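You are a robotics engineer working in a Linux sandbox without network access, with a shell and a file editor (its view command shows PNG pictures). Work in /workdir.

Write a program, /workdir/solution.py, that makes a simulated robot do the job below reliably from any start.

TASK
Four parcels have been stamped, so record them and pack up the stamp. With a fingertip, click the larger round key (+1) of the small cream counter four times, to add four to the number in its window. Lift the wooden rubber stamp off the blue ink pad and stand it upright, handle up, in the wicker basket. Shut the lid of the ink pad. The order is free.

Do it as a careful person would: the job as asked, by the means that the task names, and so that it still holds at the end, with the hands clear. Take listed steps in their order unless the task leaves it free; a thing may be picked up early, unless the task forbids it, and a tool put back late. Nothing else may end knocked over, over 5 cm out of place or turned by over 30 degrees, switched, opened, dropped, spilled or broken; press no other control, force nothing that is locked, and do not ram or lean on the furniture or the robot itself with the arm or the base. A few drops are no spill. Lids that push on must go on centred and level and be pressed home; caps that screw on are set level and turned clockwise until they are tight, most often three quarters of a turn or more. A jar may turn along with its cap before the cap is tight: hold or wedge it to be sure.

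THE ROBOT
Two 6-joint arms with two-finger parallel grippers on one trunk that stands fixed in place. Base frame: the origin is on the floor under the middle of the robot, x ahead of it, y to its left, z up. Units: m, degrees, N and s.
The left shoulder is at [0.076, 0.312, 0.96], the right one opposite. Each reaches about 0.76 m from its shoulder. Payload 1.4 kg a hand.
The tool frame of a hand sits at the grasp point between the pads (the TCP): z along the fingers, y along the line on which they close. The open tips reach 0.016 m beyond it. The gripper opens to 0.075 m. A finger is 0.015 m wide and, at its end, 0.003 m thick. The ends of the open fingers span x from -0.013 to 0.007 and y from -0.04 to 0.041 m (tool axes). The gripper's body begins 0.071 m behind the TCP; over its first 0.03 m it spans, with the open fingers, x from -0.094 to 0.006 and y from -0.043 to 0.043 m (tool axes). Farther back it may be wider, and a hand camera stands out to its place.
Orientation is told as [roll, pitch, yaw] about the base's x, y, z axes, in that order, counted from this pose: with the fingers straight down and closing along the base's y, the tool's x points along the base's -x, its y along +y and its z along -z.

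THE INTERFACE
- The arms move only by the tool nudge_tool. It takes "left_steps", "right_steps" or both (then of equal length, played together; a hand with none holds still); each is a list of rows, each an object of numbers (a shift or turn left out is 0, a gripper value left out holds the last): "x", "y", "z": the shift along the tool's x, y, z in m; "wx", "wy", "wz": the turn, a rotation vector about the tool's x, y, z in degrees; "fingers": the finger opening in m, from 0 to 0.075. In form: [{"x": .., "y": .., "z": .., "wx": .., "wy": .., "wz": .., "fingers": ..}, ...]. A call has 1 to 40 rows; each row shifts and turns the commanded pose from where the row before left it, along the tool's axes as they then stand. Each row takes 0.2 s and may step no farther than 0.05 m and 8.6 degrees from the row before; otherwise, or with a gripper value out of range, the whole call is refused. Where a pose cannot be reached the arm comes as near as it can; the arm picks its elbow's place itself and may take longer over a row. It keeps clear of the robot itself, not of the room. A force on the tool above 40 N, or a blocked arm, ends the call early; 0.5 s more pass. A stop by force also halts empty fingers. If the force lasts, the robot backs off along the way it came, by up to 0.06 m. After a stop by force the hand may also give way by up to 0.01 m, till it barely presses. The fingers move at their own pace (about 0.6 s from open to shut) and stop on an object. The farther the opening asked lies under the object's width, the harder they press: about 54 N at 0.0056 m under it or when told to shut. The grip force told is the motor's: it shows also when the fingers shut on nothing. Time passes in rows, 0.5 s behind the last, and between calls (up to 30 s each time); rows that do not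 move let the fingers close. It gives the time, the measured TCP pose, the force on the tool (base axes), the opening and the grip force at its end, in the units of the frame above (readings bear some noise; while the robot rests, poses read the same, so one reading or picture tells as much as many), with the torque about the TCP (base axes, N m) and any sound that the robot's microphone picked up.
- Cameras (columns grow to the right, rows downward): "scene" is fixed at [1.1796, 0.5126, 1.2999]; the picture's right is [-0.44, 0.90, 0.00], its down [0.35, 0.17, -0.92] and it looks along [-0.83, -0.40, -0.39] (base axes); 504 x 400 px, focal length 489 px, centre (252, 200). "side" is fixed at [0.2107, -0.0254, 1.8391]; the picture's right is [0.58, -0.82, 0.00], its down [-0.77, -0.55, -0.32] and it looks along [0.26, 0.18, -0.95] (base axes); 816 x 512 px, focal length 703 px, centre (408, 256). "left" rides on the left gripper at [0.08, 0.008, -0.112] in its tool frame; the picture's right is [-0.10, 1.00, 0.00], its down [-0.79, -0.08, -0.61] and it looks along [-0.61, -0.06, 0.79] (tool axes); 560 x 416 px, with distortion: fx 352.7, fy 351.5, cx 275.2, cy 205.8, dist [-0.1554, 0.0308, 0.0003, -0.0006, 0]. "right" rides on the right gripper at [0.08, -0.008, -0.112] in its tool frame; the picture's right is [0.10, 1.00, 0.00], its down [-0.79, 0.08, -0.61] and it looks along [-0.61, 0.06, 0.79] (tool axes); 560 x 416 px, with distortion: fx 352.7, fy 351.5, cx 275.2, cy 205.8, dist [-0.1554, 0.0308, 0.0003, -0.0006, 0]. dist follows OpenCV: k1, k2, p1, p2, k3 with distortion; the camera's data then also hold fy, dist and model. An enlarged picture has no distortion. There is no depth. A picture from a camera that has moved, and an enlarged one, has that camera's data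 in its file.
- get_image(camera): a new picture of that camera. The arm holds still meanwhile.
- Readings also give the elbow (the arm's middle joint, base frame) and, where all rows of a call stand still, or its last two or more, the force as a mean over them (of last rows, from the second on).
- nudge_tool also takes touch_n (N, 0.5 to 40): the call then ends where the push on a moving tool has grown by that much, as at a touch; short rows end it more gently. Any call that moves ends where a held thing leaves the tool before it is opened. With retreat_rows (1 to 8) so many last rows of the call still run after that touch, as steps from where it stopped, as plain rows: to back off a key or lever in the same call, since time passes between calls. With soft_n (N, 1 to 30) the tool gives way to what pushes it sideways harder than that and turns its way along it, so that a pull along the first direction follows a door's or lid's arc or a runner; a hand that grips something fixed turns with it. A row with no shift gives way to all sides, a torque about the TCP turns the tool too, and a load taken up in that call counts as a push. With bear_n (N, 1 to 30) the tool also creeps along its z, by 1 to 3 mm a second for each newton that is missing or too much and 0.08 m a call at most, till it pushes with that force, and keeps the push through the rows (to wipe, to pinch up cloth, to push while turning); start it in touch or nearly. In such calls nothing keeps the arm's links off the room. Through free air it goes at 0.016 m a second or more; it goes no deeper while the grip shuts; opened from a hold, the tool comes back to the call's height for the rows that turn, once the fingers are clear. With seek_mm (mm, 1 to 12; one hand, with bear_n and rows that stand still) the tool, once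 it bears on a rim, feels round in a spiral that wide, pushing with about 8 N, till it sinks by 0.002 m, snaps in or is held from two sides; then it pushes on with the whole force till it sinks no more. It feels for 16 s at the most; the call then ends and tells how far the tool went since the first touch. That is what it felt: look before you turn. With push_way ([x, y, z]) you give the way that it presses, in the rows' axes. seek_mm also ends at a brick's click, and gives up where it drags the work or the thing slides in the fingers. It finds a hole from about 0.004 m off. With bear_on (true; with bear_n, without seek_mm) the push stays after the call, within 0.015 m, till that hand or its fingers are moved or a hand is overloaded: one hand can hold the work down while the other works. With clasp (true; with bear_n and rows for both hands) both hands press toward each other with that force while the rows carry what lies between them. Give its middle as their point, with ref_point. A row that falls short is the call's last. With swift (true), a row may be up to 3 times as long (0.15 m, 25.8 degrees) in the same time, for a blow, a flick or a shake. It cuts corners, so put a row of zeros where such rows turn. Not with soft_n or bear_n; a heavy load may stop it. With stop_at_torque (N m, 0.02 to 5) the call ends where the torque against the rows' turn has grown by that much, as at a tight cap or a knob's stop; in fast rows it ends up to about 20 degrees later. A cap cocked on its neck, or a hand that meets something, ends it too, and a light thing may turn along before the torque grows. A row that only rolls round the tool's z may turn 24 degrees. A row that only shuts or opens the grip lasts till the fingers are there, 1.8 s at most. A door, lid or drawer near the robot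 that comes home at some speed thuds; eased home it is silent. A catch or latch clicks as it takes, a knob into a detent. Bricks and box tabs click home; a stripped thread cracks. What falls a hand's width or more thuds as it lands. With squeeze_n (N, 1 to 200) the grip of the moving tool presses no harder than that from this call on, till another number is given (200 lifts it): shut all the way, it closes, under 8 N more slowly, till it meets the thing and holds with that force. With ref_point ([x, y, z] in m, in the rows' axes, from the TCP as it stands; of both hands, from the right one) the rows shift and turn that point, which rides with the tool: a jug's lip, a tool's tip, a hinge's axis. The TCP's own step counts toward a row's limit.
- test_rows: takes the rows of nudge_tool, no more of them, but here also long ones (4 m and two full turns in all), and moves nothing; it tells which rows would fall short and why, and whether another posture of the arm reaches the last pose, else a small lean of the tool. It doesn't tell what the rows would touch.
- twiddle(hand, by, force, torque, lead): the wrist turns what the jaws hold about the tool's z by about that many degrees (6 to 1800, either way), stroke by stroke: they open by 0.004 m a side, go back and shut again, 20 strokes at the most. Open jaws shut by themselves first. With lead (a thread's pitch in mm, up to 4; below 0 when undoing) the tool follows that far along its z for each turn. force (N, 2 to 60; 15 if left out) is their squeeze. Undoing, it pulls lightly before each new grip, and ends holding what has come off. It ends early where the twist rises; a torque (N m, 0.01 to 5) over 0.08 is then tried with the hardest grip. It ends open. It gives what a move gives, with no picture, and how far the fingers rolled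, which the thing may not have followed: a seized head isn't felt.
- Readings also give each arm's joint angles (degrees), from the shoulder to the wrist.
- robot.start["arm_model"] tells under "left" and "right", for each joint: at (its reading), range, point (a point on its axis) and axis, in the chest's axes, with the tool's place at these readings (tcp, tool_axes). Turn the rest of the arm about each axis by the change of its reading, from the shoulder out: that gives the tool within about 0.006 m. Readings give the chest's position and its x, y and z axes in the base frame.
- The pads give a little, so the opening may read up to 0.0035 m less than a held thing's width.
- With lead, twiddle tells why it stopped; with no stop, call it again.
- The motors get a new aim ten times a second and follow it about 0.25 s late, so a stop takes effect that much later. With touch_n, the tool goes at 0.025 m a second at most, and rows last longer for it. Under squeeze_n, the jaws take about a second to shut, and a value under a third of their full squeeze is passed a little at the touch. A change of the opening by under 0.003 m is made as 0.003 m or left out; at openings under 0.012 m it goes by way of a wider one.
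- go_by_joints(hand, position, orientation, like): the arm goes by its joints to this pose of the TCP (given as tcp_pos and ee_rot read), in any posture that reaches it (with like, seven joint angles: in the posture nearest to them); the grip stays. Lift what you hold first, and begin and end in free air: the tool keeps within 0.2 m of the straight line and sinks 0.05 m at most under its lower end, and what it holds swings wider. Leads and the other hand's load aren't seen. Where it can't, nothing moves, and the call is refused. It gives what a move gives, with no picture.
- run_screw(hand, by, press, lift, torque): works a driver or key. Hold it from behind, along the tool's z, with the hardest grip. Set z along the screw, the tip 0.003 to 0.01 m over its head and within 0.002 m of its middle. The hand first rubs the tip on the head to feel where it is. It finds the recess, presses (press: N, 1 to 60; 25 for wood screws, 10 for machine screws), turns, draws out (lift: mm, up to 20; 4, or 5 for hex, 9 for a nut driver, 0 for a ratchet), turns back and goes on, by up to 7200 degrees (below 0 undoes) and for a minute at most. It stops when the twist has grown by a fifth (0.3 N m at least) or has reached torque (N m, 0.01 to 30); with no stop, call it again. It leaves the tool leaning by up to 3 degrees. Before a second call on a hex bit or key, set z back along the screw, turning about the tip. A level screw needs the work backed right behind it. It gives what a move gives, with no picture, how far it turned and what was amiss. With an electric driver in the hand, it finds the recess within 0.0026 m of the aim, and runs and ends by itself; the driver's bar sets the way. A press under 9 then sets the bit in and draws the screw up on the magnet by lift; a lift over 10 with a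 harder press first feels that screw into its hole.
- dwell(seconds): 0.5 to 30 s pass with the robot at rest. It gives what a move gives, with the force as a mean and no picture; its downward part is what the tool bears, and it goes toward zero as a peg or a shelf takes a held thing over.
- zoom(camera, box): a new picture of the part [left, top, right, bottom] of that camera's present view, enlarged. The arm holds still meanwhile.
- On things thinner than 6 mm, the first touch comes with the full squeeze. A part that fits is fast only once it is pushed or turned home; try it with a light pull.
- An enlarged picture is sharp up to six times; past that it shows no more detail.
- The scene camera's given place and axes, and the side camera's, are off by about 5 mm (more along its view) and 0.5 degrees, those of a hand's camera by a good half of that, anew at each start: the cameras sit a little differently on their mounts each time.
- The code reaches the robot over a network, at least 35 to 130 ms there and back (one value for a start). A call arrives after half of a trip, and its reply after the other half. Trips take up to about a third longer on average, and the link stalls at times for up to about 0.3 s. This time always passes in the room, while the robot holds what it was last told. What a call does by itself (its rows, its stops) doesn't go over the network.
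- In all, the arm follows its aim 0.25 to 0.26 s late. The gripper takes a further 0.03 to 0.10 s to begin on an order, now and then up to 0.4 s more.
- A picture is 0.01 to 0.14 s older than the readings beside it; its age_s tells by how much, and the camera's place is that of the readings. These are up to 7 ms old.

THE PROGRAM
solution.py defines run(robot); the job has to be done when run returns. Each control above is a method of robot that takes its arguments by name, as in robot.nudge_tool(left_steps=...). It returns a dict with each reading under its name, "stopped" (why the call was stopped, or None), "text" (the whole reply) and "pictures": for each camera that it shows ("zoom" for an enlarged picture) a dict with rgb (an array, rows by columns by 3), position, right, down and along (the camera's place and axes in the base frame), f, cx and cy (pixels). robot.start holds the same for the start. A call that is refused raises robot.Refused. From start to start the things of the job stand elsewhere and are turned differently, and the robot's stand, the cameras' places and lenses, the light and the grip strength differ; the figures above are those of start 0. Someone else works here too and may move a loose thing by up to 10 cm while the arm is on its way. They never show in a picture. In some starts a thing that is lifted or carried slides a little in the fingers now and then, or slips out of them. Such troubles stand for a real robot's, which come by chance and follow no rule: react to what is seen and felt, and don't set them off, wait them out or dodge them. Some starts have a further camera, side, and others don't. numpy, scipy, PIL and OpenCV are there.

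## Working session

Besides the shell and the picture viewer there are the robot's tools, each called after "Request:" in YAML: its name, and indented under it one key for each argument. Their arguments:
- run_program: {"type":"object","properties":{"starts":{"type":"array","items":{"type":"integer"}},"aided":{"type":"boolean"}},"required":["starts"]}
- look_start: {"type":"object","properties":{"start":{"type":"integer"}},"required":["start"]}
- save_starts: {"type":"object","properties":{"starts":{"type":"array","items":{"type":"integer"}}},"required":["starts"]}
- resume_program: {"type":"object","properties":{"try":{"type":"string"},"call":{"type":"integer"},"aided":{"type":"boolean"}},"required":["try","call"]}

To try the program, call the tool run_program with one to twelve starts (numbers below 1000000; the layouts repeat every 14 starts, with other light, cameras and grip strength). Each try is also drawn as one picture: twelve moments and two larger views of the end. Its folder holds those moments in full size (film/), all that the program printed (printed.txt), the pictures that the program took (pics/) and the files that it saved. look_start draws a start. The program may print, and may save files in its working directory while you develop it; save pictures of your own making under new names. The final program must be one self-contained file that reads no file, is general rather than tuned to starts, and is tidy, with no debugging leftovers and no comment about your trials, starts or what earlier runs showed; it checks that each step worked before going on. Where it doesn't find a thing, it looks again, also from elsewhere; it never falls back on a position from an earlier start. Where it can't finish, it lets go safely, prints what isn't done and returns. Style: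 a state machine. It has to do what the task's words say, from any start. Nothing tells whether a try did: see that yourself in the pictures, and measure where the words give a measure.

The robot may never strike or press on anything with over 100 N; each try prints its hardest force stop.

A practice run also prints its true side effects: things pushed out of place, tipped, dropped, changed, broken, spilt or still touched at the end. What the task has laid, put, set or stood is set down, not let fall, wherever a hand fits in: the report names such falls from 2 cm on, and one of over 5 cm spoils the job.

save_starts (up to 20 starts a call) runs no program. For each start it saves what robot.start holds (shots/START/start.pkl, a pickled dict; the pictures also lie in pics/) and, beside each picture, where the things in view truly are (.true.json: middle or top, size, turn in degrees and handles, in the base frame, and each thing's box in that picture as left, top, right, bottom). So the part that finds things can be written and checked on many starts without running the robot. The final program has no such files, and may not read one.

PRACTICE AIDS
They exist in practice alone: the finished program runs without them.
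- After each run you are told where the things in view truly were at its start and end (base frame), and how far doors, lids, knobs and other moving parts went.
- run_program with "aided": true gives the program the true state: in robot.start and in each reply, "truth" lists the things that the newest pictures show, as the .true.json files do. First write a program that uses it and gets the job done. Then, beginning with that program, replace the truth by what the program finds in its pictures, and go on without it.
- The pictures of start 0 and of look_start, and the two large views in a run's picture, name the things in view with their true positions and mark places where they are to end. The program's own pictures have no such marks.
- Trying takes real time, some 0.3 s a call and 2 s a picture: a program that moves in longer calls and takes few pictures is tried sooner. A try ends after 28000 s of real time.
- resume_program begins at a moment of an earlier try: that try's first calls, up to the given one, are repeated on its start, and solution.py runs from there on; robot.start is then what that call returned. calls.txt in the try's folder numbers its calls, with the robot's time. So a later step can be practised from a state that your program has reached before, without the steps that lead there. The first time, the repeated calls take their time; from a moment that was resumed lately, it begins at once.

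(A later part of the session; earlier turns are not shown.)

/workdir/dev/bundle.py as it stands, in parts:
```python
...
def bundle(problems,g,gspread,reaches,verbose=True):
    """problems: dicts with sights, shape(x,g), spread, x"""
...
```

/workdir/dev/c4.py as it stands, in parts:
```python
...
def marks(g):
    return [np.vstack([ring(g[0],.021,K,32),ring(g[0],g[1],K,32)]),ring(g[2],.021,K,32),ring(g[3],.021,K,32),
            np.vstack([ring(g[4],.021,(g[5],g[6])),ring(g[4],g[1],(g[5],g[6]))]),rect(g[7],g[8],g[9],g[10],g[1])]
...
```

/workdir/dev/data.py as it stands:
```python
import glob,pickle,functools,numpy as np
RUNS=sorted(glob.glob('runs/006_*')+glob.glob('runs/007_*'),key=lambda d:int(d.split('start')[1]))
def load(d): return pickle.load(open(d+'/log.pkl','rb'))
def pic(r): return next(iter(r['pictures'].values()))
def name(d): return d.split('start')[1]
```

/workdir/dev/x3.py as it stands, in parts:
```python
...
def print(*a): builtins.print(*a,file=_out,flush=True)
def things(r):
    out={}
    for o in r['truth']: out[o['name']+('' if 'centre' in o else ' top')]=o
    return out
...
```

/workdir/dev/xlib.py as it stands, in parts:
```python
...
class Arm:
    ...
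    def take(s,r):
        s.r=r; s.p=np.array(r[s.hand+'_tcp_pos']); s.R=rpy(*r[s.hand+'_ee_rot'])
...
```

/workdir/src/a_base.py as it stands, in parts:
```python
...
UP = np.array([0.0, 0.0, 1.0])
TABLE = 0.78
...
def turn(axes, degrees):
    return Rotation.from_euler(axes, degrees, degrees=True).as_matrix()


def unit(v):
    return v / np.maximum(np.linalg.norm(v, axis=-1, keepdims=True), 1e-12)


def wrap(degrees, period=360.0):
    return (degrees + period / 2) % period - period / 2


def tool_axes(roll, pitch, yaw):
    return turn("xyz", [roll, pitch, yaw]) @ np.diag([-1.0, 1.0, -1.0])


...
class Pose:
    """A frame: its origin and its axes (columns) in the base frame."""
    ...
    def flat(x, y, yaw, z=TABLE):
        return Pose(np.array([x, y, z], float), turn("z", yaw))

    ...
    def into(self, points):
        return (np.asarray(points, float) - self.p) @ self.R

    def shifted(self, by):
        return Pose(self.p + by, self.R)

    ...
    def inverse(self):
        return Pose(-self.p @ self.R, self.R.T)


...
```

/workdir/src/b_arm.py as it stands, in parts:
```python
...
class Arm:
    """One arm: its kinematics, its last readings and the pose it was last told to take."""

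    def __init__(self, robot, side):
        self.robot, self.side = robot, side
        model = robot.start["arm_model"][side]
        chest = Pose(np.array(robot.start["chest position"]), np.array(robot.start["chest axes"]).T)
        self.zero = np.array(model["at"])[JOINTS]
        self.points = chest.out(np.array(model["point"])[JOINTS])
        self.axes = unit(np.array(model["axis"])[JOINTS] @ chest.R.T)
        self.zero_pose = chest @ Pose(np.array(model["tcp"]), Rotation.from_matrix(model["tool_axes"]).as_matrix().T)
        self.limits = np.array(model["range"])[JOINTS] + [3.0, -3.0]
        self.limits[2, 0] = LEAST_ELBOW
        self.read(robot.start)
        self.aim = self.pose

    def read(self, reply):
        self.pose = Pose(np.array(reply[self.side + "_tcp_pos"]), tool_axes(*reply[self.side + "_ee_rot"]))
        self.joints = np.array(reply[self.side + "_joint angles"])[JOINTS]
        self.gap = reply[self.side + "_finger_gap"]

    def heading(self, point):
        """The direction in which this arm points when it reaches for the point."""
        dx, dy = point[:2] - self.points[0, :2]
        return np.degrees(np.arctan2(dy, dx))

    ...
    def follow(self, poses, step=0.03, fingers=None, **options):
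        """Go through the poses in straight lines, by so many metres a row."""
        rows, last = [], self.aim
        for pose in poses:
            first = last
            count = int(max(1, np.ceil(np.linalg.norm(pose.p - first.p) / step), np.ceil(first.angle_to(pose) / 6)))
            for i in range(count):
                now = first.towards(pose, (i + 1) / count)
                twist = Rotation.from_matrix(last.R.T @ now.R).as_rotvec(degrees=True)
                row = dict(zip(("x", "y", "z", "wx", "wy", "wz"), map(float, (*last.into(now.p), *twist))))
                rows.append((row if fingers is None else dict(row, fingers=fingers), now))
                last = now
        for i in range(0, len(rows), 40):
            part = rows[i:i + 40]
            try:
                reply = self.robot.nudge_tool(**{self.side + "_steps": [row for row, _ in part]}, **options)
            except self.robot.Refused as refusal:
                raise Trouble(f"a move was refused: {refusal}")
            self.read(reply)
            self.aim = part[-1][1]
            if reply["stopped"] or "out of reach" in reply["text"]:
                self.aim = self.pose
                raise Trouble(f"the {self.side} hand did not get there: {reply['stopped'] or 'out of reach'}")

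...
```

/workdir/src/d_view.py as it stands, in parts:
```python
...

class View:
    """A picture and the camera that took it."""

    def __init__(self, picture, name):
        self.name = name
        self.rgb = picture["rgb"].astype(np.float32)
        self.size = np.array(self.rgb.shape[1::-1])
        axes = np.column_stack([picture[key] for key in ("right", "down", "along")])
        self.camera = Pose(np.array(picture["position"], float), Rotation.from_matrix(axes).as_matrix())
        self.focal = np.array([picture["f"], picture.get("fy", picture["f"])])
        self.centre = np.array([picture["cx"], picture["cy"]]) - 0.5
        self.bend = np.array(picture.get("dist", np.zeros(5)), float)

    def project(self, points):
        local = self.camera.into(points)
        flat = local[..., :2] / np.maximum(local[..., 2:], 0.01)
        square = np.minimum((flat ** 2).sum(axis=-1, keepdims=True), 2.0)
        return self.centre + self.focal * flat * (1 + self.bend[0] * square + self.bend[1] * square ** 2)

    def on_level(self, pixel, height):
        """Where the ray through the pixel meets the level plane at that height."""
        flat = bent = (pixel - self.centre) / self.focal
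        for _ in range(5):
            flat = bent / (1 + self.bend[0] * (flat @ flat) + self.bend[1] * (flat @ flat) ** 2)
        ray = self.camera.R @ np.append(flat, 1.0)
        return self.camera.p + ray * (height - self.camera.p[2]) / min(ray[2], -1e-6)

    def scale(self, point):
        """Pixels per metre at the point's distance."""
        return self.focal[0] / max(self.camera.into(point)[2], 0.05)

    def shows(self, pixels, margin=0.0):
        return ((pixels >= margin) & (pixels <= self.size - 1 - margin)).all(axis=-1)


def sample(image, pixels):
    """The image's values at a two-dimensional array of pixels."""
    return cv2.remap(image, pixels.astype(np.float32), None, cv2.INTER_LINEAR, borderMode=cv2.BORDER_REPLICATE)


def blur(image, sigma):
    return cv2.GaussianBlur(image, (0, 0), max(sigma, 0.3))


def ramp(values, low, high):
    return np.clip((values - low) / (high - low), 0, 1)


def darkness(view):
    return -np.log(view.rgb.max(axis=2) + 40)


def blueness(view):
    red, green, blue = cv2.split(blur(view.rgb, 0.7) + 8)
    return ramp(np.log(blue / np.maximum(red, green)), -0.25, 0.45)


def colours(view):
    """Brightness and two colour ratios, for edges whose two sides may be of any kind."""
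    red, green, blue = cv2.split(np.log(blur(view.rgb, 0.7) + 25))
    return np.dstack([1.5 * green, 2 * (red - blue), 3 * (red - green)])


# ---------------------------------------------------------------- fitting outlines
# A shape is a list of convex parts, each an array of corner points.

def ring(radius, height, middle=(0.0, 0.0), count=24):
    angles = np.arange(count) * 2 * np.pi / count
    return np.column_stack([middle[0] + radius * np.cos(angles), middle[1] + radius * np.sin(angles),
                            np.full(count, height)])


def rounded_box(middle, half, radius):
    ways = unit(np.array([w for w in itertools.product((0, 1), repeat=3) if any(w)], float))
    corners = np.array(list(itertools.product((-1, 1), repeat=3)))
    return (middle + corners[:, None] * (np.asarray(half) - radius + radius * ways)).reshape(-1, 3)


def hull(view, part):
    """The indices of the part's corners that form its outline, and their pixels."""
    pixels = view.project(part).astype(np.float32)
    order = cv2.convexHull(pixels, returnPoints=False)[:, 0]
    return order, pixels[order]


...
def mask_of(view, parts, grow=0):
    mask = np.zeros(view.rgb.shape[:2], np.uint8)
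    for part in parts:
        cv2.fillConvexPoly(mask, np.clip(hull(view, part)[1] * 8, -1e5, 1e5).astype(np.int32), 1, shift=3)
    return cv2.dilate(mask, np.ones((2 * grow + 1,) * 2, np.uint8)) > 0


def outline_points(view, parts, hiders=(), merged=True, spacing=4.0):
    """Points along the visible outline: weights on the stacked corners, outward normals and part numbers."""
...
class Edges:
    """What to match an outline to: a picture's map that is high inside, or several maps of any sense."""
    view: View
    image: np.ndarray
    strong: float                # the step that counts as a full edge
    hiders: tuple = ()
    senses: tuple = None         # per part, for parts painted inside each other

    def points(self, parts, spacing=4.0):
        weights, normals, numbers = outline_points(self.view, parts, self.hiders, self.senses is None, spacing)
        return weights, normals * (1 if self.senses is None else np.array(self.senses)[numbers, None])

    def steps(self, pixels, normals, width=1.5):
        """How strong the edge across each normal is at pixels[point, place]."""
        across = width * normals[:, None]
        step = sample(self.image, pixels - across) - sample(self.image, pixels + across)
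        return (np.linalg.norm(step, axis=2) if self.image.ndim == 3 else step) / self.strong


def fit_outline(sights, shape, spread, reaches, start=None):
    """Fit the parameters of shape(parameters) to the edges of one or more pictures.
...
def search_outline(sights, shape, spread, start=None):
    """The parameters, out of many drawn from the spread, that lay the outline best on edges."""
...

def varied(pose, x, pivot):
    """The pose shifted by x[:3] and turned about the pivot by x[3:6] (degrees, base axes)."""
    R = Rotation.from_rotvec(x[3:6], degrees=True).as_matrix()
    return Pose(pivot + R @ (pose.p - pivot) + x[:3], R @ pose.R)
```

View /workdir/tmp/s.png

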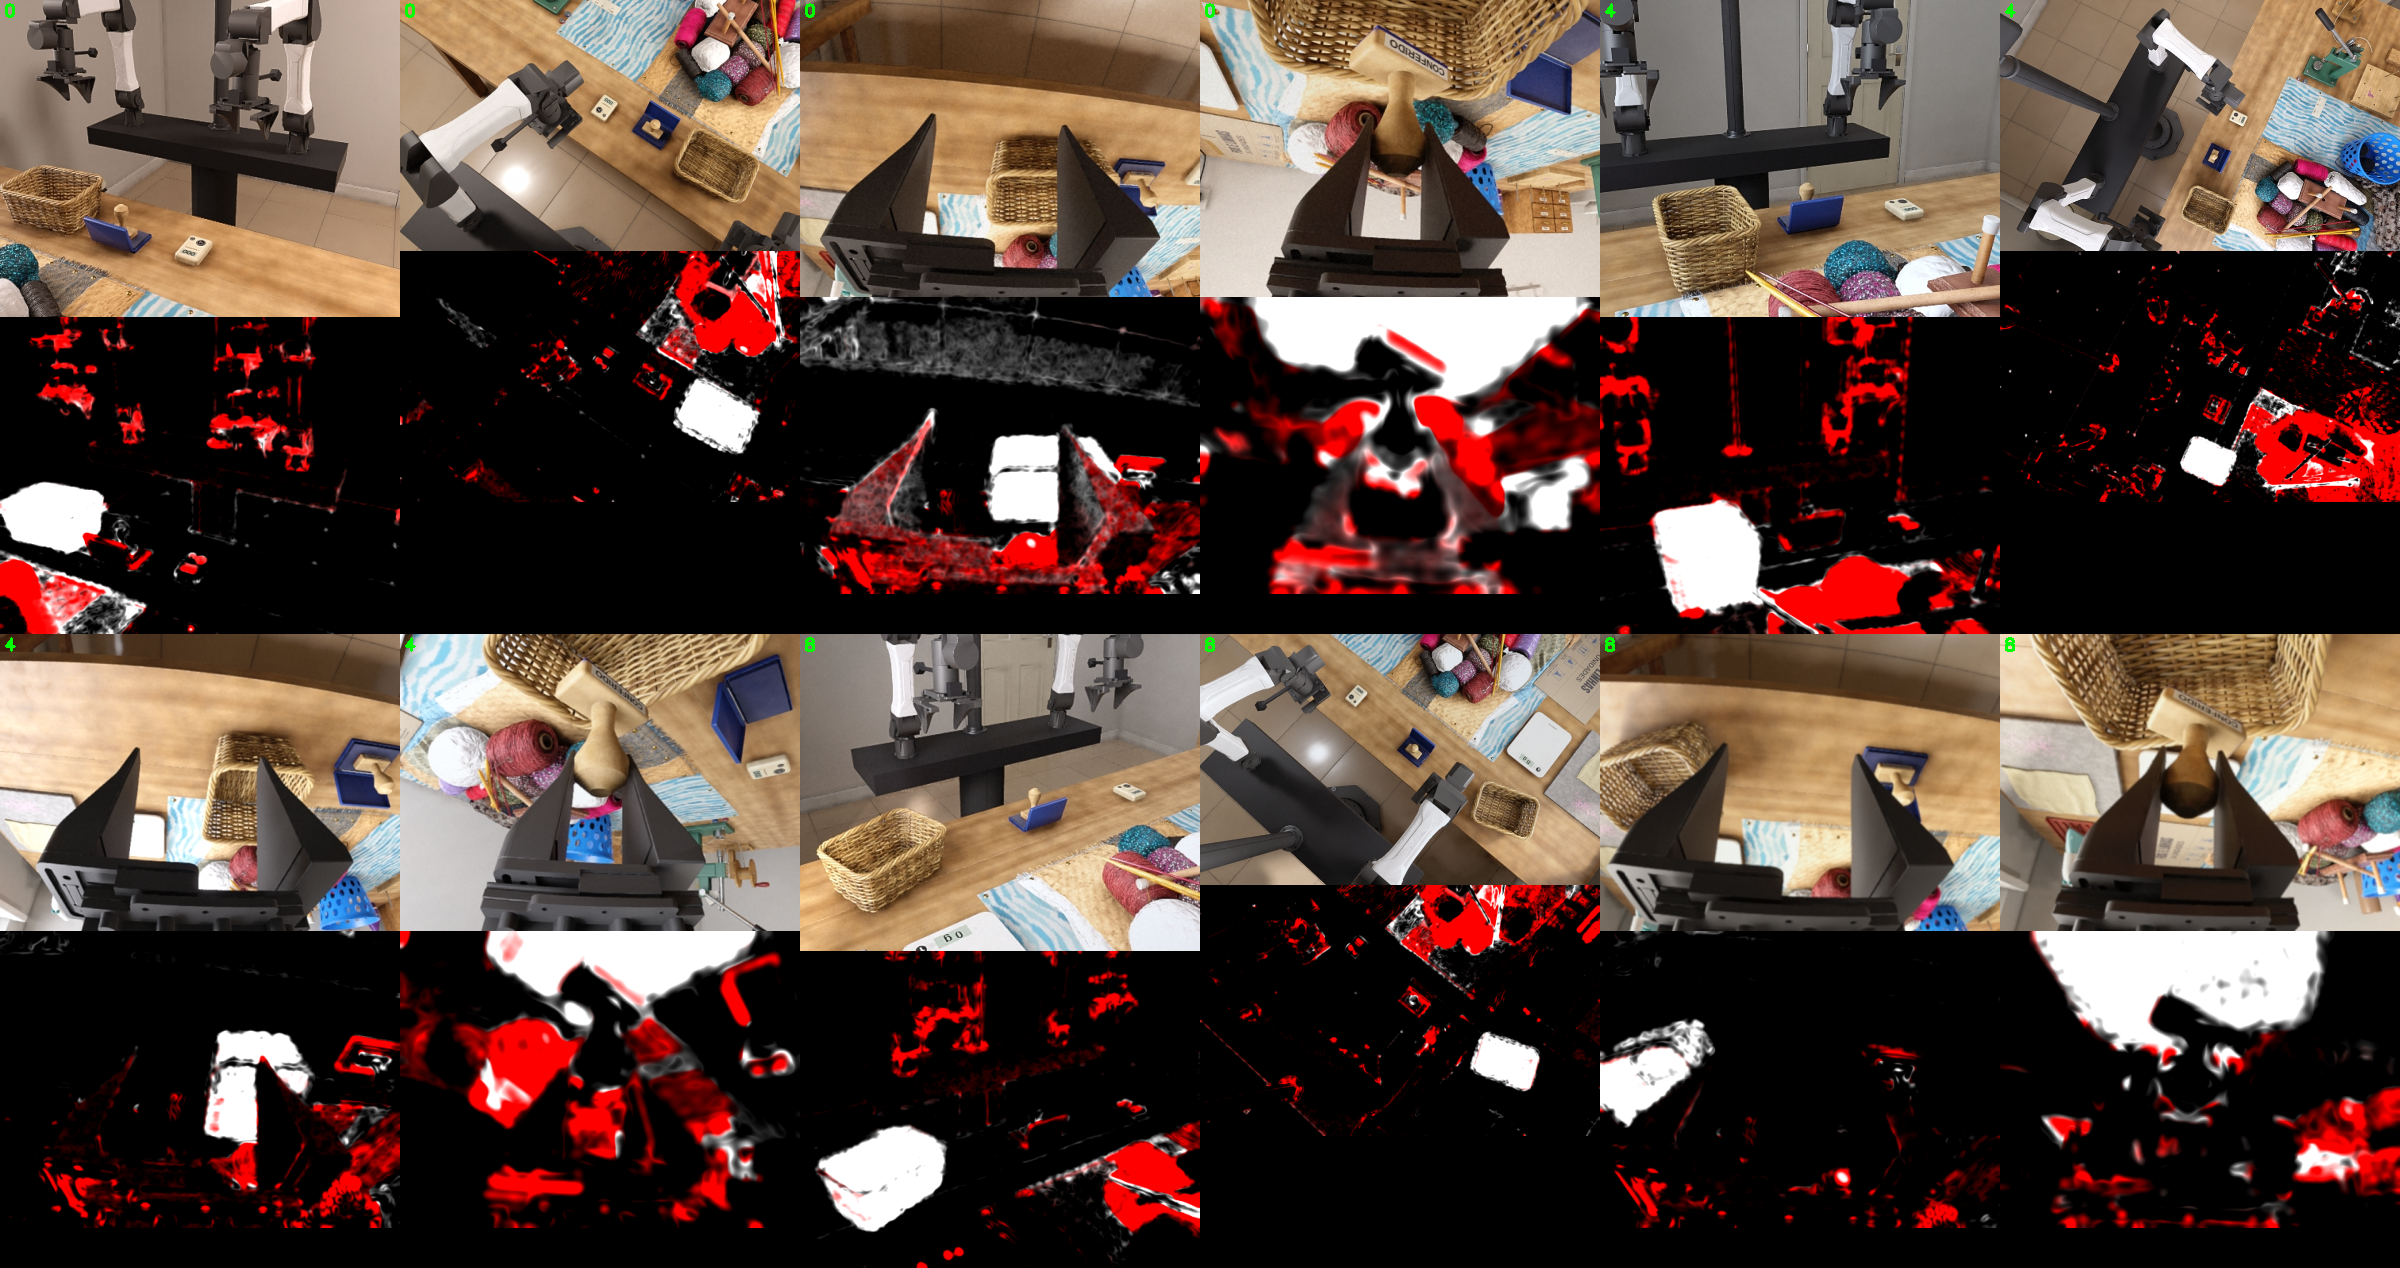

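```bash
cd /workdir
python3 - <<'EOF'
s=open('src/b_arm.py').read()
s=s.replace('''    """One arm: its kinematics, its last readings and the pose it was last told to take."""
''','''    """One arm: its kinematics, where its tool is and where it was last told to go.

    All poses are the tool's true ones, as far as the hand's pictures have shown the readings' error.
    """
''')
s=s.replace('''        self.read(robot.start)
        self.aim = self.pose

    def read(self, reply):
        self.pose = Pose(np.array(reply[self.side + "_tcp_pos"]), tool_axes(*reply[self.side + "_ee_rot"]))
''','''        self.error = Pose(np.zeros(3), np.eye(3))
        self.read(robot.start)
        self.aim = self.pose
        self.given_mount = self.mount = self.pose.inverse() @ camera_of(robot.start["pictures"][side])
        self.mount_support = 0.0

    def read(self, reply):
        self.pose = Pose(np.array(reply[self.side + "_tcp_pos"]), tool_axes(*reply[self.side + "_ee_rot"])) @ self.error
''')
s=s.replace('''    def heading(self''','''    def correct(self, true_pose):
        """Take note that the tool truly stands at this pose."""
        change = self.pose.inverse() @ true_pose
        self.error, self.zero_pose, self.aim = self.error @ change, self.zero_pose @ change, self.aim @ change
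        self.pose = true_pose

    def heading(self''')
s=s.replace('''                twist = Rotation.from_matrix(last.R.T @ now.R).as_rotvec(degrees=True)
                row = dict(zip(("x", "y", "z", "wx", "wy", "wz"), map(float, (*last.into(now.p), *twist))))
''','''                change = self.error @ last.inverse() @ now @ self.error.inverse()
                twist = Rotation.from_matrix(change.R).as_rotvec(degrees=True)
                row = dict(zip(("x", "y", "z", "wx", "wy", "wz"), map(float, (*change.p, *twist))))
''')
open('src/b_arm.py','w').write(s)
s=open('src/a_base.py').read()
s=s.rstrip()+'''


def camera_of(picture):
    axes = np.column_stack([picture[key] for key in ("right", "down", "along")])
    return Pose(np.array(picture["position"], float), Rotation.from_matrix(axes).as_matrix())


def grid(*lines):
    return np.array(list(itertools.product(*lines)), float)


'''
open('src/a_base.py','w').write(s)
EOF
cat > src/c_room.py <<'EOF'
# ---------------------------------------------------------------- the things' shapes
# Each thing's frame has its origin in the middle of its underside.
# A shape is a list of convex parts, each an array of corner points.

COUNTER_HALF = np.array([0.040, 0.028, 0.010])       # x points from the keys to the window
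KEY, KEY_RADIUS = np.array([-0.018, 0.008, 0.021]), 0.0104
ZERO_KEY, ZERO_KEY_RADIUS = np.array([-0.024, -0.0157, 0.021]), 0.0056
WINDOW = np.array([0.024, 0.0, 0.019])
PAD_HALF = np.array([0.035, 0.055, 0.006])           # x points to the hinge
HINGE = np.array([0.036, 0.0, 0.009])
LID_LENGTH, LID_THICK, LID_OPEN = 0.071, 0.0098, 105.0
BLOCK_HALF = np.array([0.016, 0.031, 0.010])         # the stamp's foot
KNOB, KNOB_RADIUS = np.array([0.0, 0.0, 0.061]), 0.016  # the widest part of its handle
BASKET_HEIGHT, BASKET_FLOOR = 0.100, 0.008
BASKET_FOOT, BASKET_RIM = np.array([0.093, 0.063]), np.array([0.110, 0.080])
BASKET_CORNER, BASKET_WALL = 0.035, 0.014

TIP = np.array([0.002, 0.0, 0.016])                  # where the shut fingers touch things
GRIP = np.array([-0.005, 0.0, -0.005])               # where the fingers hold the knob
WRIST = np.array([0.0, 0.0, -0.075])                 # the point about which the readings' error turns the tool


def ring(radius, height, middle=(0.0, 0.0), count=24):
    angles = np.arange(count) * 2 * np.pi / count
    return np.column_stack([middle[0] + radius * np.cos(angles), middle[1] + radius * np.sin(angles),
                            np.full(count, height)])


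def revolved(*profile, middle=(0.0, 0.0)):
    return np.vstack([ring(radius, height, middle) for radius, height in profile])


def rounded_box(middle, half, radius):
    ways = unit(grid((0, 1), (0, 1), (0, 1))[1:])
    corners = grid((-1, 1), (-1, 1), (-1, 1))
    return (middle + corners[:, None] * (np.asarray(half) - radius + radius * ways)).reshape(-1, 3)


def oblong(half, radius, height):
    return np.vstack([ring(radius, height, corner * (half - radius)) for corner in grid((-1, 1), (-1, 1))])


def placed(pose, parts):
    return [pose.out(part) for part in parts]


def lid_frame(angle):
    """The lid's frame on the pad: x from the hinge to the free edge, z out through its inside."""
    return Pose(HINGE, turn("y", angle - 180))


COUNTER_SHAPE = [rounded_box([0, 0, 0.009], COUNTER_HALF, 0.0068)] + [
    revolved((radius, 0.019), (radius, key[2]), middle=key) for key, radius in ((KEY, KEY_RADIUS), (ZERO_KEY, ZERO_KEY_RADIUS))]
TRAY_SHAPE = [rounded_box([0, 0, 0.0047], [0.0335, 0.0548, 0.0047], 0.0025),
              rounded_box([0.038, 0, 0.007], [0.007, 0.052, 0.005], 0.002)]
LID_SHAPE = [rounded_box([0.0358, 0, -0.005], [0.0349, 0.0545, 0.0048], 0.0028)]
STAMP_SHAPE = [rounded_box([0, 0, 0.0105], [0.016, 0.0313, 0.0083], 0.004),
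               revolved((0.0075, 0.018), (0.0081, 0.046)),
               revolved((0.0083, 0.040), (0.0162, 0.0587), (0.0152, 0.0706), (0.0062, 0.0788))]
BASKET_SHAPE = [np.vstack([oblong(BASKET_FOOT, 0.025, 0.002), oblong(BASKET_RIM, BASKET_CORNER, 0.093)])]


def pad_shape(lid):
    return TRAY_SHAPE + placed(lid_frame(lid), LID_SHAPE)


def finger_shapes(gap, sections=2):
    """The two fingers from their tips back, through so many cross-sections."""
    cuts = [grid((-0.0069, 0.0045), (0, 0.0025), [0.016]), grid((-0.0295, 0.0052), (0, 0.0073), [-0.014]),
            grid((-0.07, 0.007), (0, 0.034), [-0.06])]
    return [(np.vstack(cuts[:sections]) + [0, gap / 2, 0]) * [1, side, 1] for side in (-1, 1)]


def hand_shape(gap):
    return finger_shapes(gap, 3) + [grid((-0.09, 0.007), (-0.06, 0.06), (-0.058, -0.085))]


def box_distance(points, middle, half):
    beyond = np.abs(points - middle) - half
    return np.linalg.norm(np.maximum(beyond, 0), axis=-1) + np.minimum(beyond.max(axis=-1), 0)


def basket_distance(points):
    """Distance to the basket's wall from points in its frame."""
    share = np.clip(points[..., 2:] / BASKET_HEIGHT, 0, 1)
    half = BASKET_FOOT + share * (BASKET_RIM - BASKET_FOOT) - BASKET_CORNER
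    aside = box_distance(points[..., :2], 0, half) - BASKET_CORNER + BASKET_WALL / 2
    return np.hypot(aside, np.maximum(points[..., 2] - BASKET_HEIGHT + BASKET_WALL / 2, 0)) - BASKET_WALL / 2


def hand_balls(gap):
    """Balls (x, y, z, radius in the tool frame) that cover the fingers, the gripper and its camera."""
    finger = [(-0.002, 0.002, 0.011, 0.005), (-0.004, 0.003, -0.003, 0.008), (-0.008, 0.006, -0.022, 0.012),
              (-0.012, 0.010, -0.043, 0.017), (-0.012, 0.014, -0.062, 0.019), (-0.05, 0.010, -0.058, 0.018)]
    balls = [(x, side * (gap / 2 + y), z, r) for x, y, z, r in finger for side in (-1, 1)]
    balls += [(x, y, -0.088, 0.024) for x in (-0.016, -0.072) for y in (-0.024, 0.024)]
    return np.array(balls + [(-0.044, 0, -0.14, 0.036), (0.025, 0, -0.121, 0.01), (0.05, 0, -0.121, 0.01),
                             (0.087, 0, -0.121, 0.022)])


STAMP_BALLS = grid((-0.009, 0.009), (-0.024, 0, 0.024), [0.008], [0.008])


@dataclass
class Room:
    """Where the things are believed to stand."""
    counter: Pose = None
    pad: Pose = None
    lid: float = LID_OPEN
    stamp: Pose = None
    basket: Pose = None

    def distance(self, points, but=()):
        """Distance from the points to the nearest thing, leaving out those named."""
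        shapes = {
            "counter": lambda: box_distance(self.counter.into(points), UP * COUNTER_HALF, COUNTER_HALF),
            "pad": lambda: box_distance(self.pad.into(points), UP * PAD_HALF, PAD_HALF),
            "lid": lambda: box_distance((self.pad @ lid_frame(self.lid)).into(points),
                                        [LID_LENGTH / 2, 0, -LID_THICK / 2], [LID_LENGTH / 2, PAD_HALF[1], LID_THICK / 2]),
            "stamp": lambda: np.minimum(box_distance(self.stamp.into(points), UP * BLOCK_HALF, BLOCK_HALF),
                                        box_distance(self.stamp.into(points), UP * 0.04, UP * 0.023) - KNOB_RADIUS),
            "basket": lambda: basket_distance(self.basket.into(points)),
        }
        nearest = np.full(points.shape[:-1], np.inf) if "table" in but else points[..., 2] - TABLE
        for name, shape in shapes.items():
            if name not in but and getattr(self, "pad" if name == "lid" else name) is not None:
                nearest = np.minimum(nearest, shape())
        return nearest

    def clearance(self, poses, balls, but=()):
        """For each pose, how far the balls that ride with it stay from the things."""
        points = np.array([pose.out(balls[:, :3]) for pose in poses])
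        return (self.distance(points, but) - balls[:, 3]).min(axis=1)


EOF
python3 - <<'EOF'
s=open('src/d_view.py').read()
a=s.index('class View'); b=s.index('    def project')
s=s[:a]+'''class View:
    """A picture, the camera that took it and, for a hand's camera, that hand's arm."""

    def __init__(self, picture, arm=None):
        self.arm = arm
        self.rgb = picture["rgb"].astype(np.float32)
        self.size = np.array(self.rgb.shape[1::-1])
        self.camera = camera_of(picture) if arm is None else arm.pose @ arm.mount
        self.focal = np.array([picture["f"], picture.get("fy", picture["f"])])
        self.centre = np.array([picture["cx"], picture["cy"]]) - 0.5
        self.bend = np.array(picture.get("dist", np.zeros(5)), float)

'''+s[b:]
a=s.index('    def on_level'); b=s.index('    def scale')
s=s[:a]+s[b:]
a=s.index('def darkness'); b=s.index('def hull')
s=s[:a]+'''def darkness(view):
    return -np.log(view.rgb.max(axis=2) + 40)


def paleness(view):
    """High on the cream counter, middling on wood and low on the counter's keys."""
    return np.log(blur(view.rgb[..., 2], 0.6) + 20)


def blueness(view, low=-0.25, high=0.45):
    red, green, blue = cv2.split(blur(view.rgb, 0.7) + 8)
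    return ramp(np.log(blue / np.maximum(red, green)), low, high)


def wicker(view, scale):
    """High where tan ridges and dark gaps alternate, at so many pixels per metre."""
    light = blur(np.log(view.rgb[..., 1] + 20), 0.0004 * scale)
    disc = cv2.getStructuringElement(cv2.MORPH_ELLIPSE, (2 * int(0.004 * scale) + 3,) * 2)
    sigma = max(1.2, 0.003 * scale)
    rough = np.minimum(*(blur(cv2.morphologyEx(light, hat, disc), sigma) for hat in (cv2.MORPH_BLACKHAT, cv2.MORPH_TOPHAT)))
    red, green, blue = cv2.split(np.log(blur(view.rgb, sigma) + 10))
    tan = ramp(red - blue, 0.15, 0.35) * ramp((red - green) / np.maximum(red - blue, 0.05), 0.7, 0.55)
    return ramp(rough, 0.03, 0.12) * tan


def colours(view):
    """Brightness and two colour ratios, for edges whose two sides may be of any kind."""
    red, green, blue = cv2.split(np.log(blur(view.rgb, 0.7) + 25))
    return np.dstack([1.5 * green, 2 * (red - blue), 3 * (red - green)])


# ---------------------------------------------------------------- fitting outlines

'''+s[b:]
s=s.replace('''def varied(pose, x, pivot):
    """The pose shifted by x[:3] and turned about the pivot by x[3:6] (degrees, base axes)."""
    R = Rotation.from_rotvec(x[3:6], degrees=True).as_matrix()
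    return Pose(pivot + R @ (pose.p - pivot) + x[:3], R @ pose.R)
''','''def varied(pose, x, pivot):
    """The pose shifted by x[:3] and turned about the pivot by x[3:6] (degrees, base axes)."""
    R = Rotation.from_rotvec(x[3:6], degrees=True).as_matrix()
    return Pose(pivot + R @ (pose.p - pivot) + x[:3], R @ pose.R)

''')
open('src/d_view.py','w').write(s)
EOF
cat > src/e_find.py <<'EOF'
# ---------------------------------------------------------------- finding the things

REACHABLE = np.array([[0.25, -0.75], [0.80, 0.50]])  # the corners of the part of the table that is searched


def probes(*groups):
    """Rows of x, y, z and the value that a thing's map is expected to have there."""
    return np.vstack([np.column_stack([points, np.full(len(points), value)]) for points, value in groups])


def frame_points(half, heights, count):
    """Points round an upright rectangle."""
    points = grid(np.linspace(-half[0], half[0], count), np.linspace(-half[1], half[1], count), heights)
    return points[np.isclose(np.abs(points[:, :2]), half).any(axis=1)]


COUNTER_PROBES = probes(
    (np.vstack([ring(0.006, 0.02, KEY, 8), ring(0.002, 0.02, ZERO_KEY, 3)]), 0.0),
    (grid([WINDOW[0]], np.linspace(-0.01, 0.01, 5), [0.02]), 0.6),
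    (np.vstack([grid((-0.001, 0.006, 0.012), np.linspace(-0.02, 0.02, 5), [0.02]), ring(0.015, 0.02, KEY, 8)]), 1.0),
    (frame_points(COUNTER_HALF[:2] + 0.009, [0.02], 6), 0.55))
BASKET_PROBES = probes(
    (np.vstack([frame_points(BASKET_FOOT - 0.014, [0.01], 5), frame_points(BASKET_RIM - 0.018, [0.09], 6)]), 1.0),
    (np.vstack([frame_points(BASKET_FOOT + 0.02, [0.01], 5), frame_points(BASKET_RIM + 0.016, [0.09], 6)]), 0.0))


def pad_probes(lid):
    return probes(
        (grid((-0.027, 0, 0.027), (-0.047, -0.035, 0.035, 0.047), [0.008]), 1.0),
        (lid_frame(lid).out(grid((0.02, 0.04, 0.062), np.linspace(-0.047, 0.047, 5), [-0.005])), 1.0),
        (frame_points(PAD_HALF[:2] + 0.012, [0.008], 5), 0.0),
        (lid_frame(lid).out(np.vstack([grid((0.04, 0.062), (-0.067, 0.067), [-0.005]),
                                       grid([0.085], np.linspace(-0.047, 0.047, 5), [-0.005])])), 0.0))


def scan(view, image, hiders, marks, step, flatness):
    """Poses on the table at which the image correlates best with a thing's probes, with their scores."""
    rim = int(np.linalg.norm(marks[:, :2], axis=1).max() / step) + 1
    xs, ys = (np.arange(low - rim * step, high + rim * step, step) for low, high in REACHABLE.T)
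    free = (~mask_of(view, hiders, 3)).astype(np.float32)
    levels = {}
    for height in set(marks[:, 2]):
        pixels = view.project(np.dstack([*np.meshgrid(xs, ys, indexing="ij"), np.full((len(xs), len(ys)), TABLE + height)]))
        seen = sample(free, pixels) * view.shows(pixels)
        levels[height] = np.stack([seen, seen * sample(image, pixels), seen * sample(image, pixels) ** 2])
    yaws = np.arange(0, 360, 15)
    rows, columns = len(xs) - 2 * rim, len(ys) - 2 * rim
    scores = np.zeros((len(yaws), rows, columns), np.float32)
    for score, yaw in zip(scores, yaws):
        cells = np.round(marks[:, :3] @ turn("z", yaw)[:2].T / step).astype(int) + rim
        sums = {value: np.zeros((3, rows, columns), np.float32) for value in set(marks[:, 3])}
        for (i, j), (height, value) in zip(cells, marks[:, 2:]):
            sums[value] += levels[height][:, i:i + rows, j:j + columns]
        (count, total, squares), (due, product, _) = sum(sums.values()), sum(v * s for v, s in sums.items())
        count = count + 1e-3
        variance = np.maximum(squares - total ** 2 / count, 0) + flatness ** 2 * len(marks)
        score[:] = (product - due * total / count) / np.sqrt(variance * marks[:, 3].var() * len(marks))
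    peaks = np.argwhere((scores == ndimage.maximum_filter(scores, (3, 7, 7), mode="wrap")) & (scores > 0.25))
    peaks = sorted(peaks, key=lambda peak: -scores[tuple(peak)])[:4]
    return [(Pose.flat(xs[i + rim], ys[j + rim], yaws[k]), scores[k, i, j]) for k, i, j in peaks]
EOF
cat > dev/env.py <<'EOF'
import sys,glob,time; sys.path.insert(0,'dev')
for f in sorted(glob.glob('src/*.py')): exec(compile(open(f).read(),f,'exec'))
from data import *; from sheet import sheet,lab
import json
np.set_printoptions(precision=2,suppress=True,linewidth=170)
def draw(im,view,parts,col=(0,255,0),hiders=(),merged=True,sc=1):
    w,n,_=outline_points(view,parts,hiders,merged,3)
    if len(w)==0: return
    for p in view.project(w@np.vstack(parts)): cv2.circle(im,tuple(int(v) for v in ((p+.5)*sc-.5)*16),10,col,-1,cv2.LINE_AA,4)
def truth(r):
    T=r['T']; o=T['ink pad']; pad=Pose.flat(*o['centre'][:2],o['yaw']+90)
    o=T['rubber stamp']; st=Pose.flat(*o['centre'][:2],o['yaw']+90,o['centre'][2]-.039)
    o=T['work basket']; b=Pose.flat(*o['centre'][:2],o['yaw'])
    k=T['row key of the counter']['centre']; c=Pose.flat(k[0]+.018,k[1]-.008,0)
    return Room(c,pad,T['lid of the ink pad']['now'],st,b)
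SHOTS=sorted(glob.glob('shots/*'),key=lambda d:int(d.split('/')[1]))
def shot(d):
    s=pickle.load(open(d+'/start.pkl','rb')); T={}
    for f in glob.glob(d+'/pics/*.true.json'):
        for o in json.load(open(f))['things']:
            if 'centre' in o: T[o['name']]=o
    s['T']=T; return s
exec(open('dev/bundle.py').read())
M={h:Pose(*v) for h,v in pickle.load(open('tmp/mount.pkl','rb')).items()}
SH=pickle.load(open('tmp/shift.pkl','rb'))
class FakeArm:
    def __init__(s,d,r,h,gap):
        s.side=h; s.given_mount=M[h]; s.mount=M[h].shifted(M[h].R@SH[name(d)+h]); s.pose=s.reading=camera_of(pic(r))@M[h].inverse(); s.gap=gap; s.mount_support=0
    def correct(s,p): s.pose=p
def hview(d,r,h,gap=.075): return View(pic(r),FakeArm(d,r,h,gap))
def u8(v): return v.rgb.astype(np.uint8)
EOF
cat > dev/s1.py <<'EOF'
exec(open('dev/env.py').read())
def go(v,R,tag,H=()):
    out=[]
    mid=np.array([.5,-.2,.83])
    for n,im,pr,step,fl,per in(('counter',paleness(v),COUNTER_PROBES,.004,.1,360),('pad',blueness(v,.05,.35),pad_probes(105),.008,.15,360),('basket',wicker(v,v.scale(mid)),BASKET_PROBES,.012,.15,180)):
        t=time.time(); c=scan(v,im,H,pr,step,fl); T=getattr(R,n)
        e=[(np.linalg.norm(p.p-T.p)*1000,wrap(p.yaw-T.yaw,per),s) for p,s in c]
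        ok=[i for i,x in enumerate(e) if x[0]<35 and abs(x[1])<25]
        bad=max([x[2] for x in e if x[0]>50],default=0)
        out.append(f"{n[0]}: #{ok[0]} {e[ok[0]][0]:3.0f} {e[ok[0]][1]:3.0f} {e[ok[0]][2]:.2f}/{bad:.2f}" if ok else f"{n[0]}: MISS        /{bad:.2f}")
    print(tag,' | '.join(out),round(time.time()-t,2))
for d in SHOTS[:20]:
    s=shot(d); R=truth(s)
    for c in('scene','side'): go(View(s['pictures'][c]),R,d[6:]+c[:2])
EOF
time python3 dev/s1.py
```

```text
0sc c: #0   8   0 0.77/0.71 | p: #0   6   0 0.68/0.43 | b: #0  24   9 0.57/0.00 0.06
0si c: #0   6 -15 0.68/0.68 | p: #0   6   0 0.76/0.59 | b: #0   4   9 0.70/0.00 0.06
1sc c: #0   8   0 0.68/0.66 | p: #0   7   0 0.41/0.38 | b: #0   5   1 0.64/0.00 0.06
1si c: #0   6   0 0.78/0.67 | p: #0   7   0 0.78/0.00 | b: #2  23   1 0.49/0.00 0.06
2sc c: #0   6 -15 0.74/0.72 | p: #0   4   0 0.53/0.41 | b: #0   4   8 0.55/0.00 0.05
2si c: #0   7   0 0.67/0.66 | p: #0   4   0 0.78/0.00 | b: #0   4   8 0.81/0.00 0.06
3sc c: #2  15   0 0.69/0.70 | p: #0  21   0 0.71/0.46 | b: MISS        /0.00 0.06
3si c: #3   3 -15 0.67/0.00 | p: #0   6   0 0.77/0.00 | b: #0   4   2 0.76/0.00 0.06
4sc c: #0   6   0 0.76/0.73 | p: #0  21   0 0.76/0.55 | b: #0  19  -2 0.67/0.00 0.06
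4si c: #0   9   0 0.83/0.66 | p: #0  11   0 0.78/0.00 | b: #0   9  -2 0.76/0.00 0.06
5sc c: #0  13   0 0.75/0.75 | p: #0   8   0 0.72/0.53 | b: MISS        /0.40 0.06
5si c: #2   7 -15 0.69/0.70 | p: #0  10   0 0.81/0.00 | b: #0  11   0 0.85/0.00 0.06
6sc c: #0  17   0 0.78/0.74 | p: #0  15   0 0.74/0.44 | b: #0  11   0 0.65/0.00 0.07
6si c: #3   2   0 0.68/0.72 | p: #0   4   0 0.78/0.00 | b: #0  15  -0 0.78/0.00 0.06
7sc c: #0  10   0 0.70/0.70 | p: #0  15  15 0.79/0.58 | b: #0  12  -4 0.62/0.00 0.06
7si c: #2   2   0 0.70/0.71 | p: #0   4   0 0.75/0.00 | b: #0   5  -4 0.82/0.43 0.06
8sc c: #3  13 -15 0.67/0.72 | p: #0  14   0 0.81/0.51 | b: #0  23  -5 0.66/0.00 0.06
8si c: #0   4   0 0.76/0.66 | p: #0   2   0 0.77/0.54 | b: #0  16  -5 0.75/0.00 0.07
9sc c: #0   8   0 0.81/0.71 | p: #0   6   0 0.76/0.48 | b: #0  13  16 0.64/0.00 0.06
9si c: #2   0   0 0.66/0.65 | p: #0   3   0 0.73/0.00 | b: #0   8   1 0.71/0.47 0.06
10sc c: MISS        /0.72 | p: #0  19   0 0.81/0.47 | b: #0   8   3 0.64/0.48 0.06
10si c: #0   4   0 0.75/0.71 | p: #0  10   0 0.73/0.00 | b: #0   9   3 0.75/0.00 0.06
11sc c: #0  15   0 0.69/0.67 | p: #0   9   0 0.70/0.51 | b: #2  32  20 0.49/0.00 0.06
11si c: MISS        /0.67 | p: #0   9   0 0.74/0.47 | b: #0  15   5 0.70/0.53 0.06
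12sc c: #0  15   0 0.79/0.70 | p: #0  17   0 0.73/0.43 | b: #0  18  11 0.67/0.00 0.06
12si c: #0   7   0 0.77/0.73 | p: #0   8   0 0.78/0.51 | b: #0   2  -4 0.73/0.00 0.06
13sc c: #0  13   0 0.79/0.68 | p: #0  11   0 0.73/0.52 | b: #0  21   7 0.60/0.53 0.06
13si c: MISS        /0.69 | p: #0   7   0 0.69/0.00 | b: #0  17  -8 0.68/0.00 0.06
14sc c: #0  18   0 0.73/0.66 | p: #0  23   0 0.73/0.42 | b: #0  27   9 0.62/0.38 0.06
14si c: MISS        /0.00 | p: #0   6   0 0.75/0.00 | b: #0   4  -6 0.76/0.48 0.06
15sc c: #0  13   0 0.78/0.71 | p: #0  16   0 0.82/0.47 | b: #0  14 -14 0.64/0.42 0.06
15si c: #0   8   0 0.78/0.70 | p: #0   7   0 0.80/0.00 | b: #0   5   1 0.76/0.00 0.06
16sc c: #0   4   0 0.80/0.73 | p: #0  15  15 0.79/0.57 | b: #0   4  -7 0.60/0.48 0.06
16si c: #3   2   0 0.65/0.72 | p: #0   4   0 0.56/0.00 | b: #0   8  -7 0.78/0.00 0.06
17sc c: #1  12   0 0.72/0.73 | p: #0  12   0 0.75/0.51 | b: #0  13   2 0.65/0.00 0.06
17si c: MISS        /0.67 | p: #0   6   0 0.78/0.00 | b: #0  11   2 0.76/0.00 0.06
18sc c: #0  34   0 0.71/0.68 | p: #0  15   0 0.69/0.62 | b: #0  34  -2 0.62/0.48 0.06
18si c: MISS        /0.68 | p: #0   5   0 0.76/0.00 | b: #0  18  -2 0.73/0.00 0.06
19sc c: #0   2   0 0.72/0.66 | p: #0   4   0 0.82/0.53 | b: #2   1 -15 0.42/0.00 0.04
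19si c: MISS        /0.68 | p: #0   4   0 0.76/0.39 | b: #0  17  15 0.57/0.49 0.03
real	0m23.087s
user	0m21.710s
sys	0m1.310s
```

```bash
cd /workdir && python3 - <<'EOF'
s=open('src/e_find.py').read()
a=s.index('COUNTER_PROBES = '); b=s.index('def scan')
s=s[:a]+s[b:]
s+='''

@dataclass
class Sighting:
    """A thing as fitted to one picture."""
    pose: Pose
    support: float
    camera_error: Pose
    lid: float = None


class Finder:
    """Finds a thing that stands level on the table in one picture."""
    step = 0.01          # of the scan
    enough = 0.55        # the share of the outline that has to lie on edges
    lid_spread = ()

    def __init__(self, view, room, hiders=()):
        self.view, self.room = view, room
        self.hiders = list(hiders) + (placed(view.arm.pose, hand_shape(view.arm.gap)) if view.arm else [])

    def fit(self, guess, shift, twist):
        """Fit the thing's place and turn together with the camera's height and lean."""
        arm = self.view.arm
        pivot = arm.pose.out(WRIST) if arm else self.view.camera.p
        lean = arm.doubt if arm else 0.4
        spread = [shift, shift, twist, 0.003, lean, lean, *self.lid_spread]

        def sighting(x, support=0.0):
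            return Sighting(varied(guess, [x[0], x[1], 0, 0, 0, x[2]], guess.p), support,
                            varied(Pose.flat(0, 0, 0, 0), [0, 0, *x[3:6], 0], pivot), self.room.lid + sum(x[6:]))

        def shape(x):
            seen = sighting(x)
            return placed(seen.camera_error @ seen.pose, self.shape(seen.lid))

        sights = [self.edges]
        coarse = self.coarseness(self.view.scale(guess.p))
        return sighting(*fit_outline(sights, shape, spread, coarse * np.array([6, 4, 3]), search_outline(sights, shape, spread)))

    def coarseness(self, scale):
        return 1.0

    def find(self, guess=None):
        """The thing near the guess or, failing that, anywhere in the picture; None if it does not show."""
        if guess is not None:
            seen = self.fit(guess, 0.008, 5.0)
            if seen.support > self.enough + 0.15:
                return seen
        found = [self.fit(pose, self.step, 9.0) for pose, _ in scan(self.view, self.marks(), self.hiders, self.probes(), self.step)]
        best = max(found + ([seen] if guess is not None else []), key=lambda seen: seen.support, default=None)
        return best if best is not None and best.support > self.enough else None


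class CounterFinder(Finder):
    step = 0.004

    def __init__(self, view, room):
        super().__init__(view, room)
        self.edges = Edges(view, paleness(view), 0.25, self.hiders, (1, -1, -1))

    def shape(self, lid):
        return COUNTER_SHAPE

    def marks(self):
        red, green, blue = cv2.split(np.log(blur(self.view.rgb, 0.6) + 20))
        wood = (red - blue > 0.25) & (red - green > 0.05) & (red > np.median(red))
        level = np.median(blue[wood]) if wood.any() else np.median(blue)
        return ramp(blue - level, -0.05, 0.3) * ramp(red - blue, -0.15, -0.05)

    def probes(self):
        return probes(
            (np.vstack([ring(0.006, 0.02, KEY, 8), ring(0.002, 0.02, ZERO_KEY, 3)]), 0.0),
            (grid([WINDOW[0]], np.linspace(-0.01, 0.01, 5), [0.02]), 0.0),
            (np.vstack([grid((-0.001, 0.004, 0.009), np.linspace(-0.02, 0.02, 5), [0.02]), ring(0.015, 0.02, KEY, 8),
                        grid((0.018, 0.026, 0.034), (-0.022, 0.022), [0.02])]), 1.0),
            (frame_points(COUNTER_HALF[:2] + 0.009, [0.02], 6), 0.0))


class PadFinder(Finder):
    step = 0.008
    lid_spread = (4.0,)

    def __init__(self, view, room, hiders=()):
        super().__init__(view, room, hiders)
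        self.edges = Edges(view, blueness(view), 0.5, self.hiders)

    def shape(self, lid):
        return pad_shape(lid)

    def marks(self):
        return blueness(self.view, 0.05, 0.35)

    def probes(self):
        lid, across = lid_frame(self.room.lid), np.linspace(-0.047, 0.047, 5)
        return probes(
            (grid((-0.027, 0, 0.027), (-0.047, -0.035, 0.035, 0.047), [0.008]), 1.0),
            (lid.out(grid((0.02, 0.04, 0.062), across, [-0.005])), 1.0),
            (frame_points(PAD_HALF[:2] + 0.012, [0.008], 5), 0.0),
            (lid.out(np.vstack([grid((0.04, 0.062), (-0.067, 0.067), [-0.005]), grid([0.085], across, [-0.005])])), 0.0))


class BasketFinder(Finder):
    step = 0.012

    def __init__(self, view, room, hiders=()):
        super().__init__(view, room, hiders)
        self.scale = view.scale(room.basket.p + 0.06 * UP if room.basket else np.append(REACHABLE.mean(axis=0), TABLE))
        self.edges = Edges(view, wicker(view, self.scale), 0.5, self.hiders, grain=self.coarseness(0))

    def coarseness(self, scale):
        return max(1.0, 0.002 * self.scale)

    def shape(self, lid):
        return BASKET_SHAPE

    def marks(self):
        return self.edges.image

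    def probes(self):
        return probes(
            (np.vstack([frame_points(BASKET_FOOT - 0.014, [0.01], 5), frame_points(BASKET_RIM - 0.018, [0.09], 6)]), 1.0),
            (np.vstack([frame_points(BASKET_FOOT + 0.02, [0.01], 5), frame_points(BASKET_RIM + 0.016, [0.09], 6)]), 0.0))

'''
s=s.replace("def scan(view, image, hiders, marks, step, flatness):","def scan(view, image, hiders, marks, step):").replace("flatness ** 2 * len(marks)","0.03 * len(marks)")
open('src/e_find.py','w').write(s)
s=open('src/d_view.py').read()
s=s.replace('''    senses: tuple = None         # per part, for parts painted inside each other
''','''    senses: tuple = None         # per part, for parts painted inside each other
    grain: float = 1.0           # how wide the map's edges are, in pixels
''')
open('src/d_view.py','w').write(s)
EOF
grep -n "grain" src/*.py
```

```text
src/d_view.py:130:    grain: float = 1.0           # how wide the map's edges are, in pixels
src/e_find.py:150:        self.edges = Edges(view, wicker(view, self.scale), 0.5, self.hiders, grain=self.coarseness(0))
```

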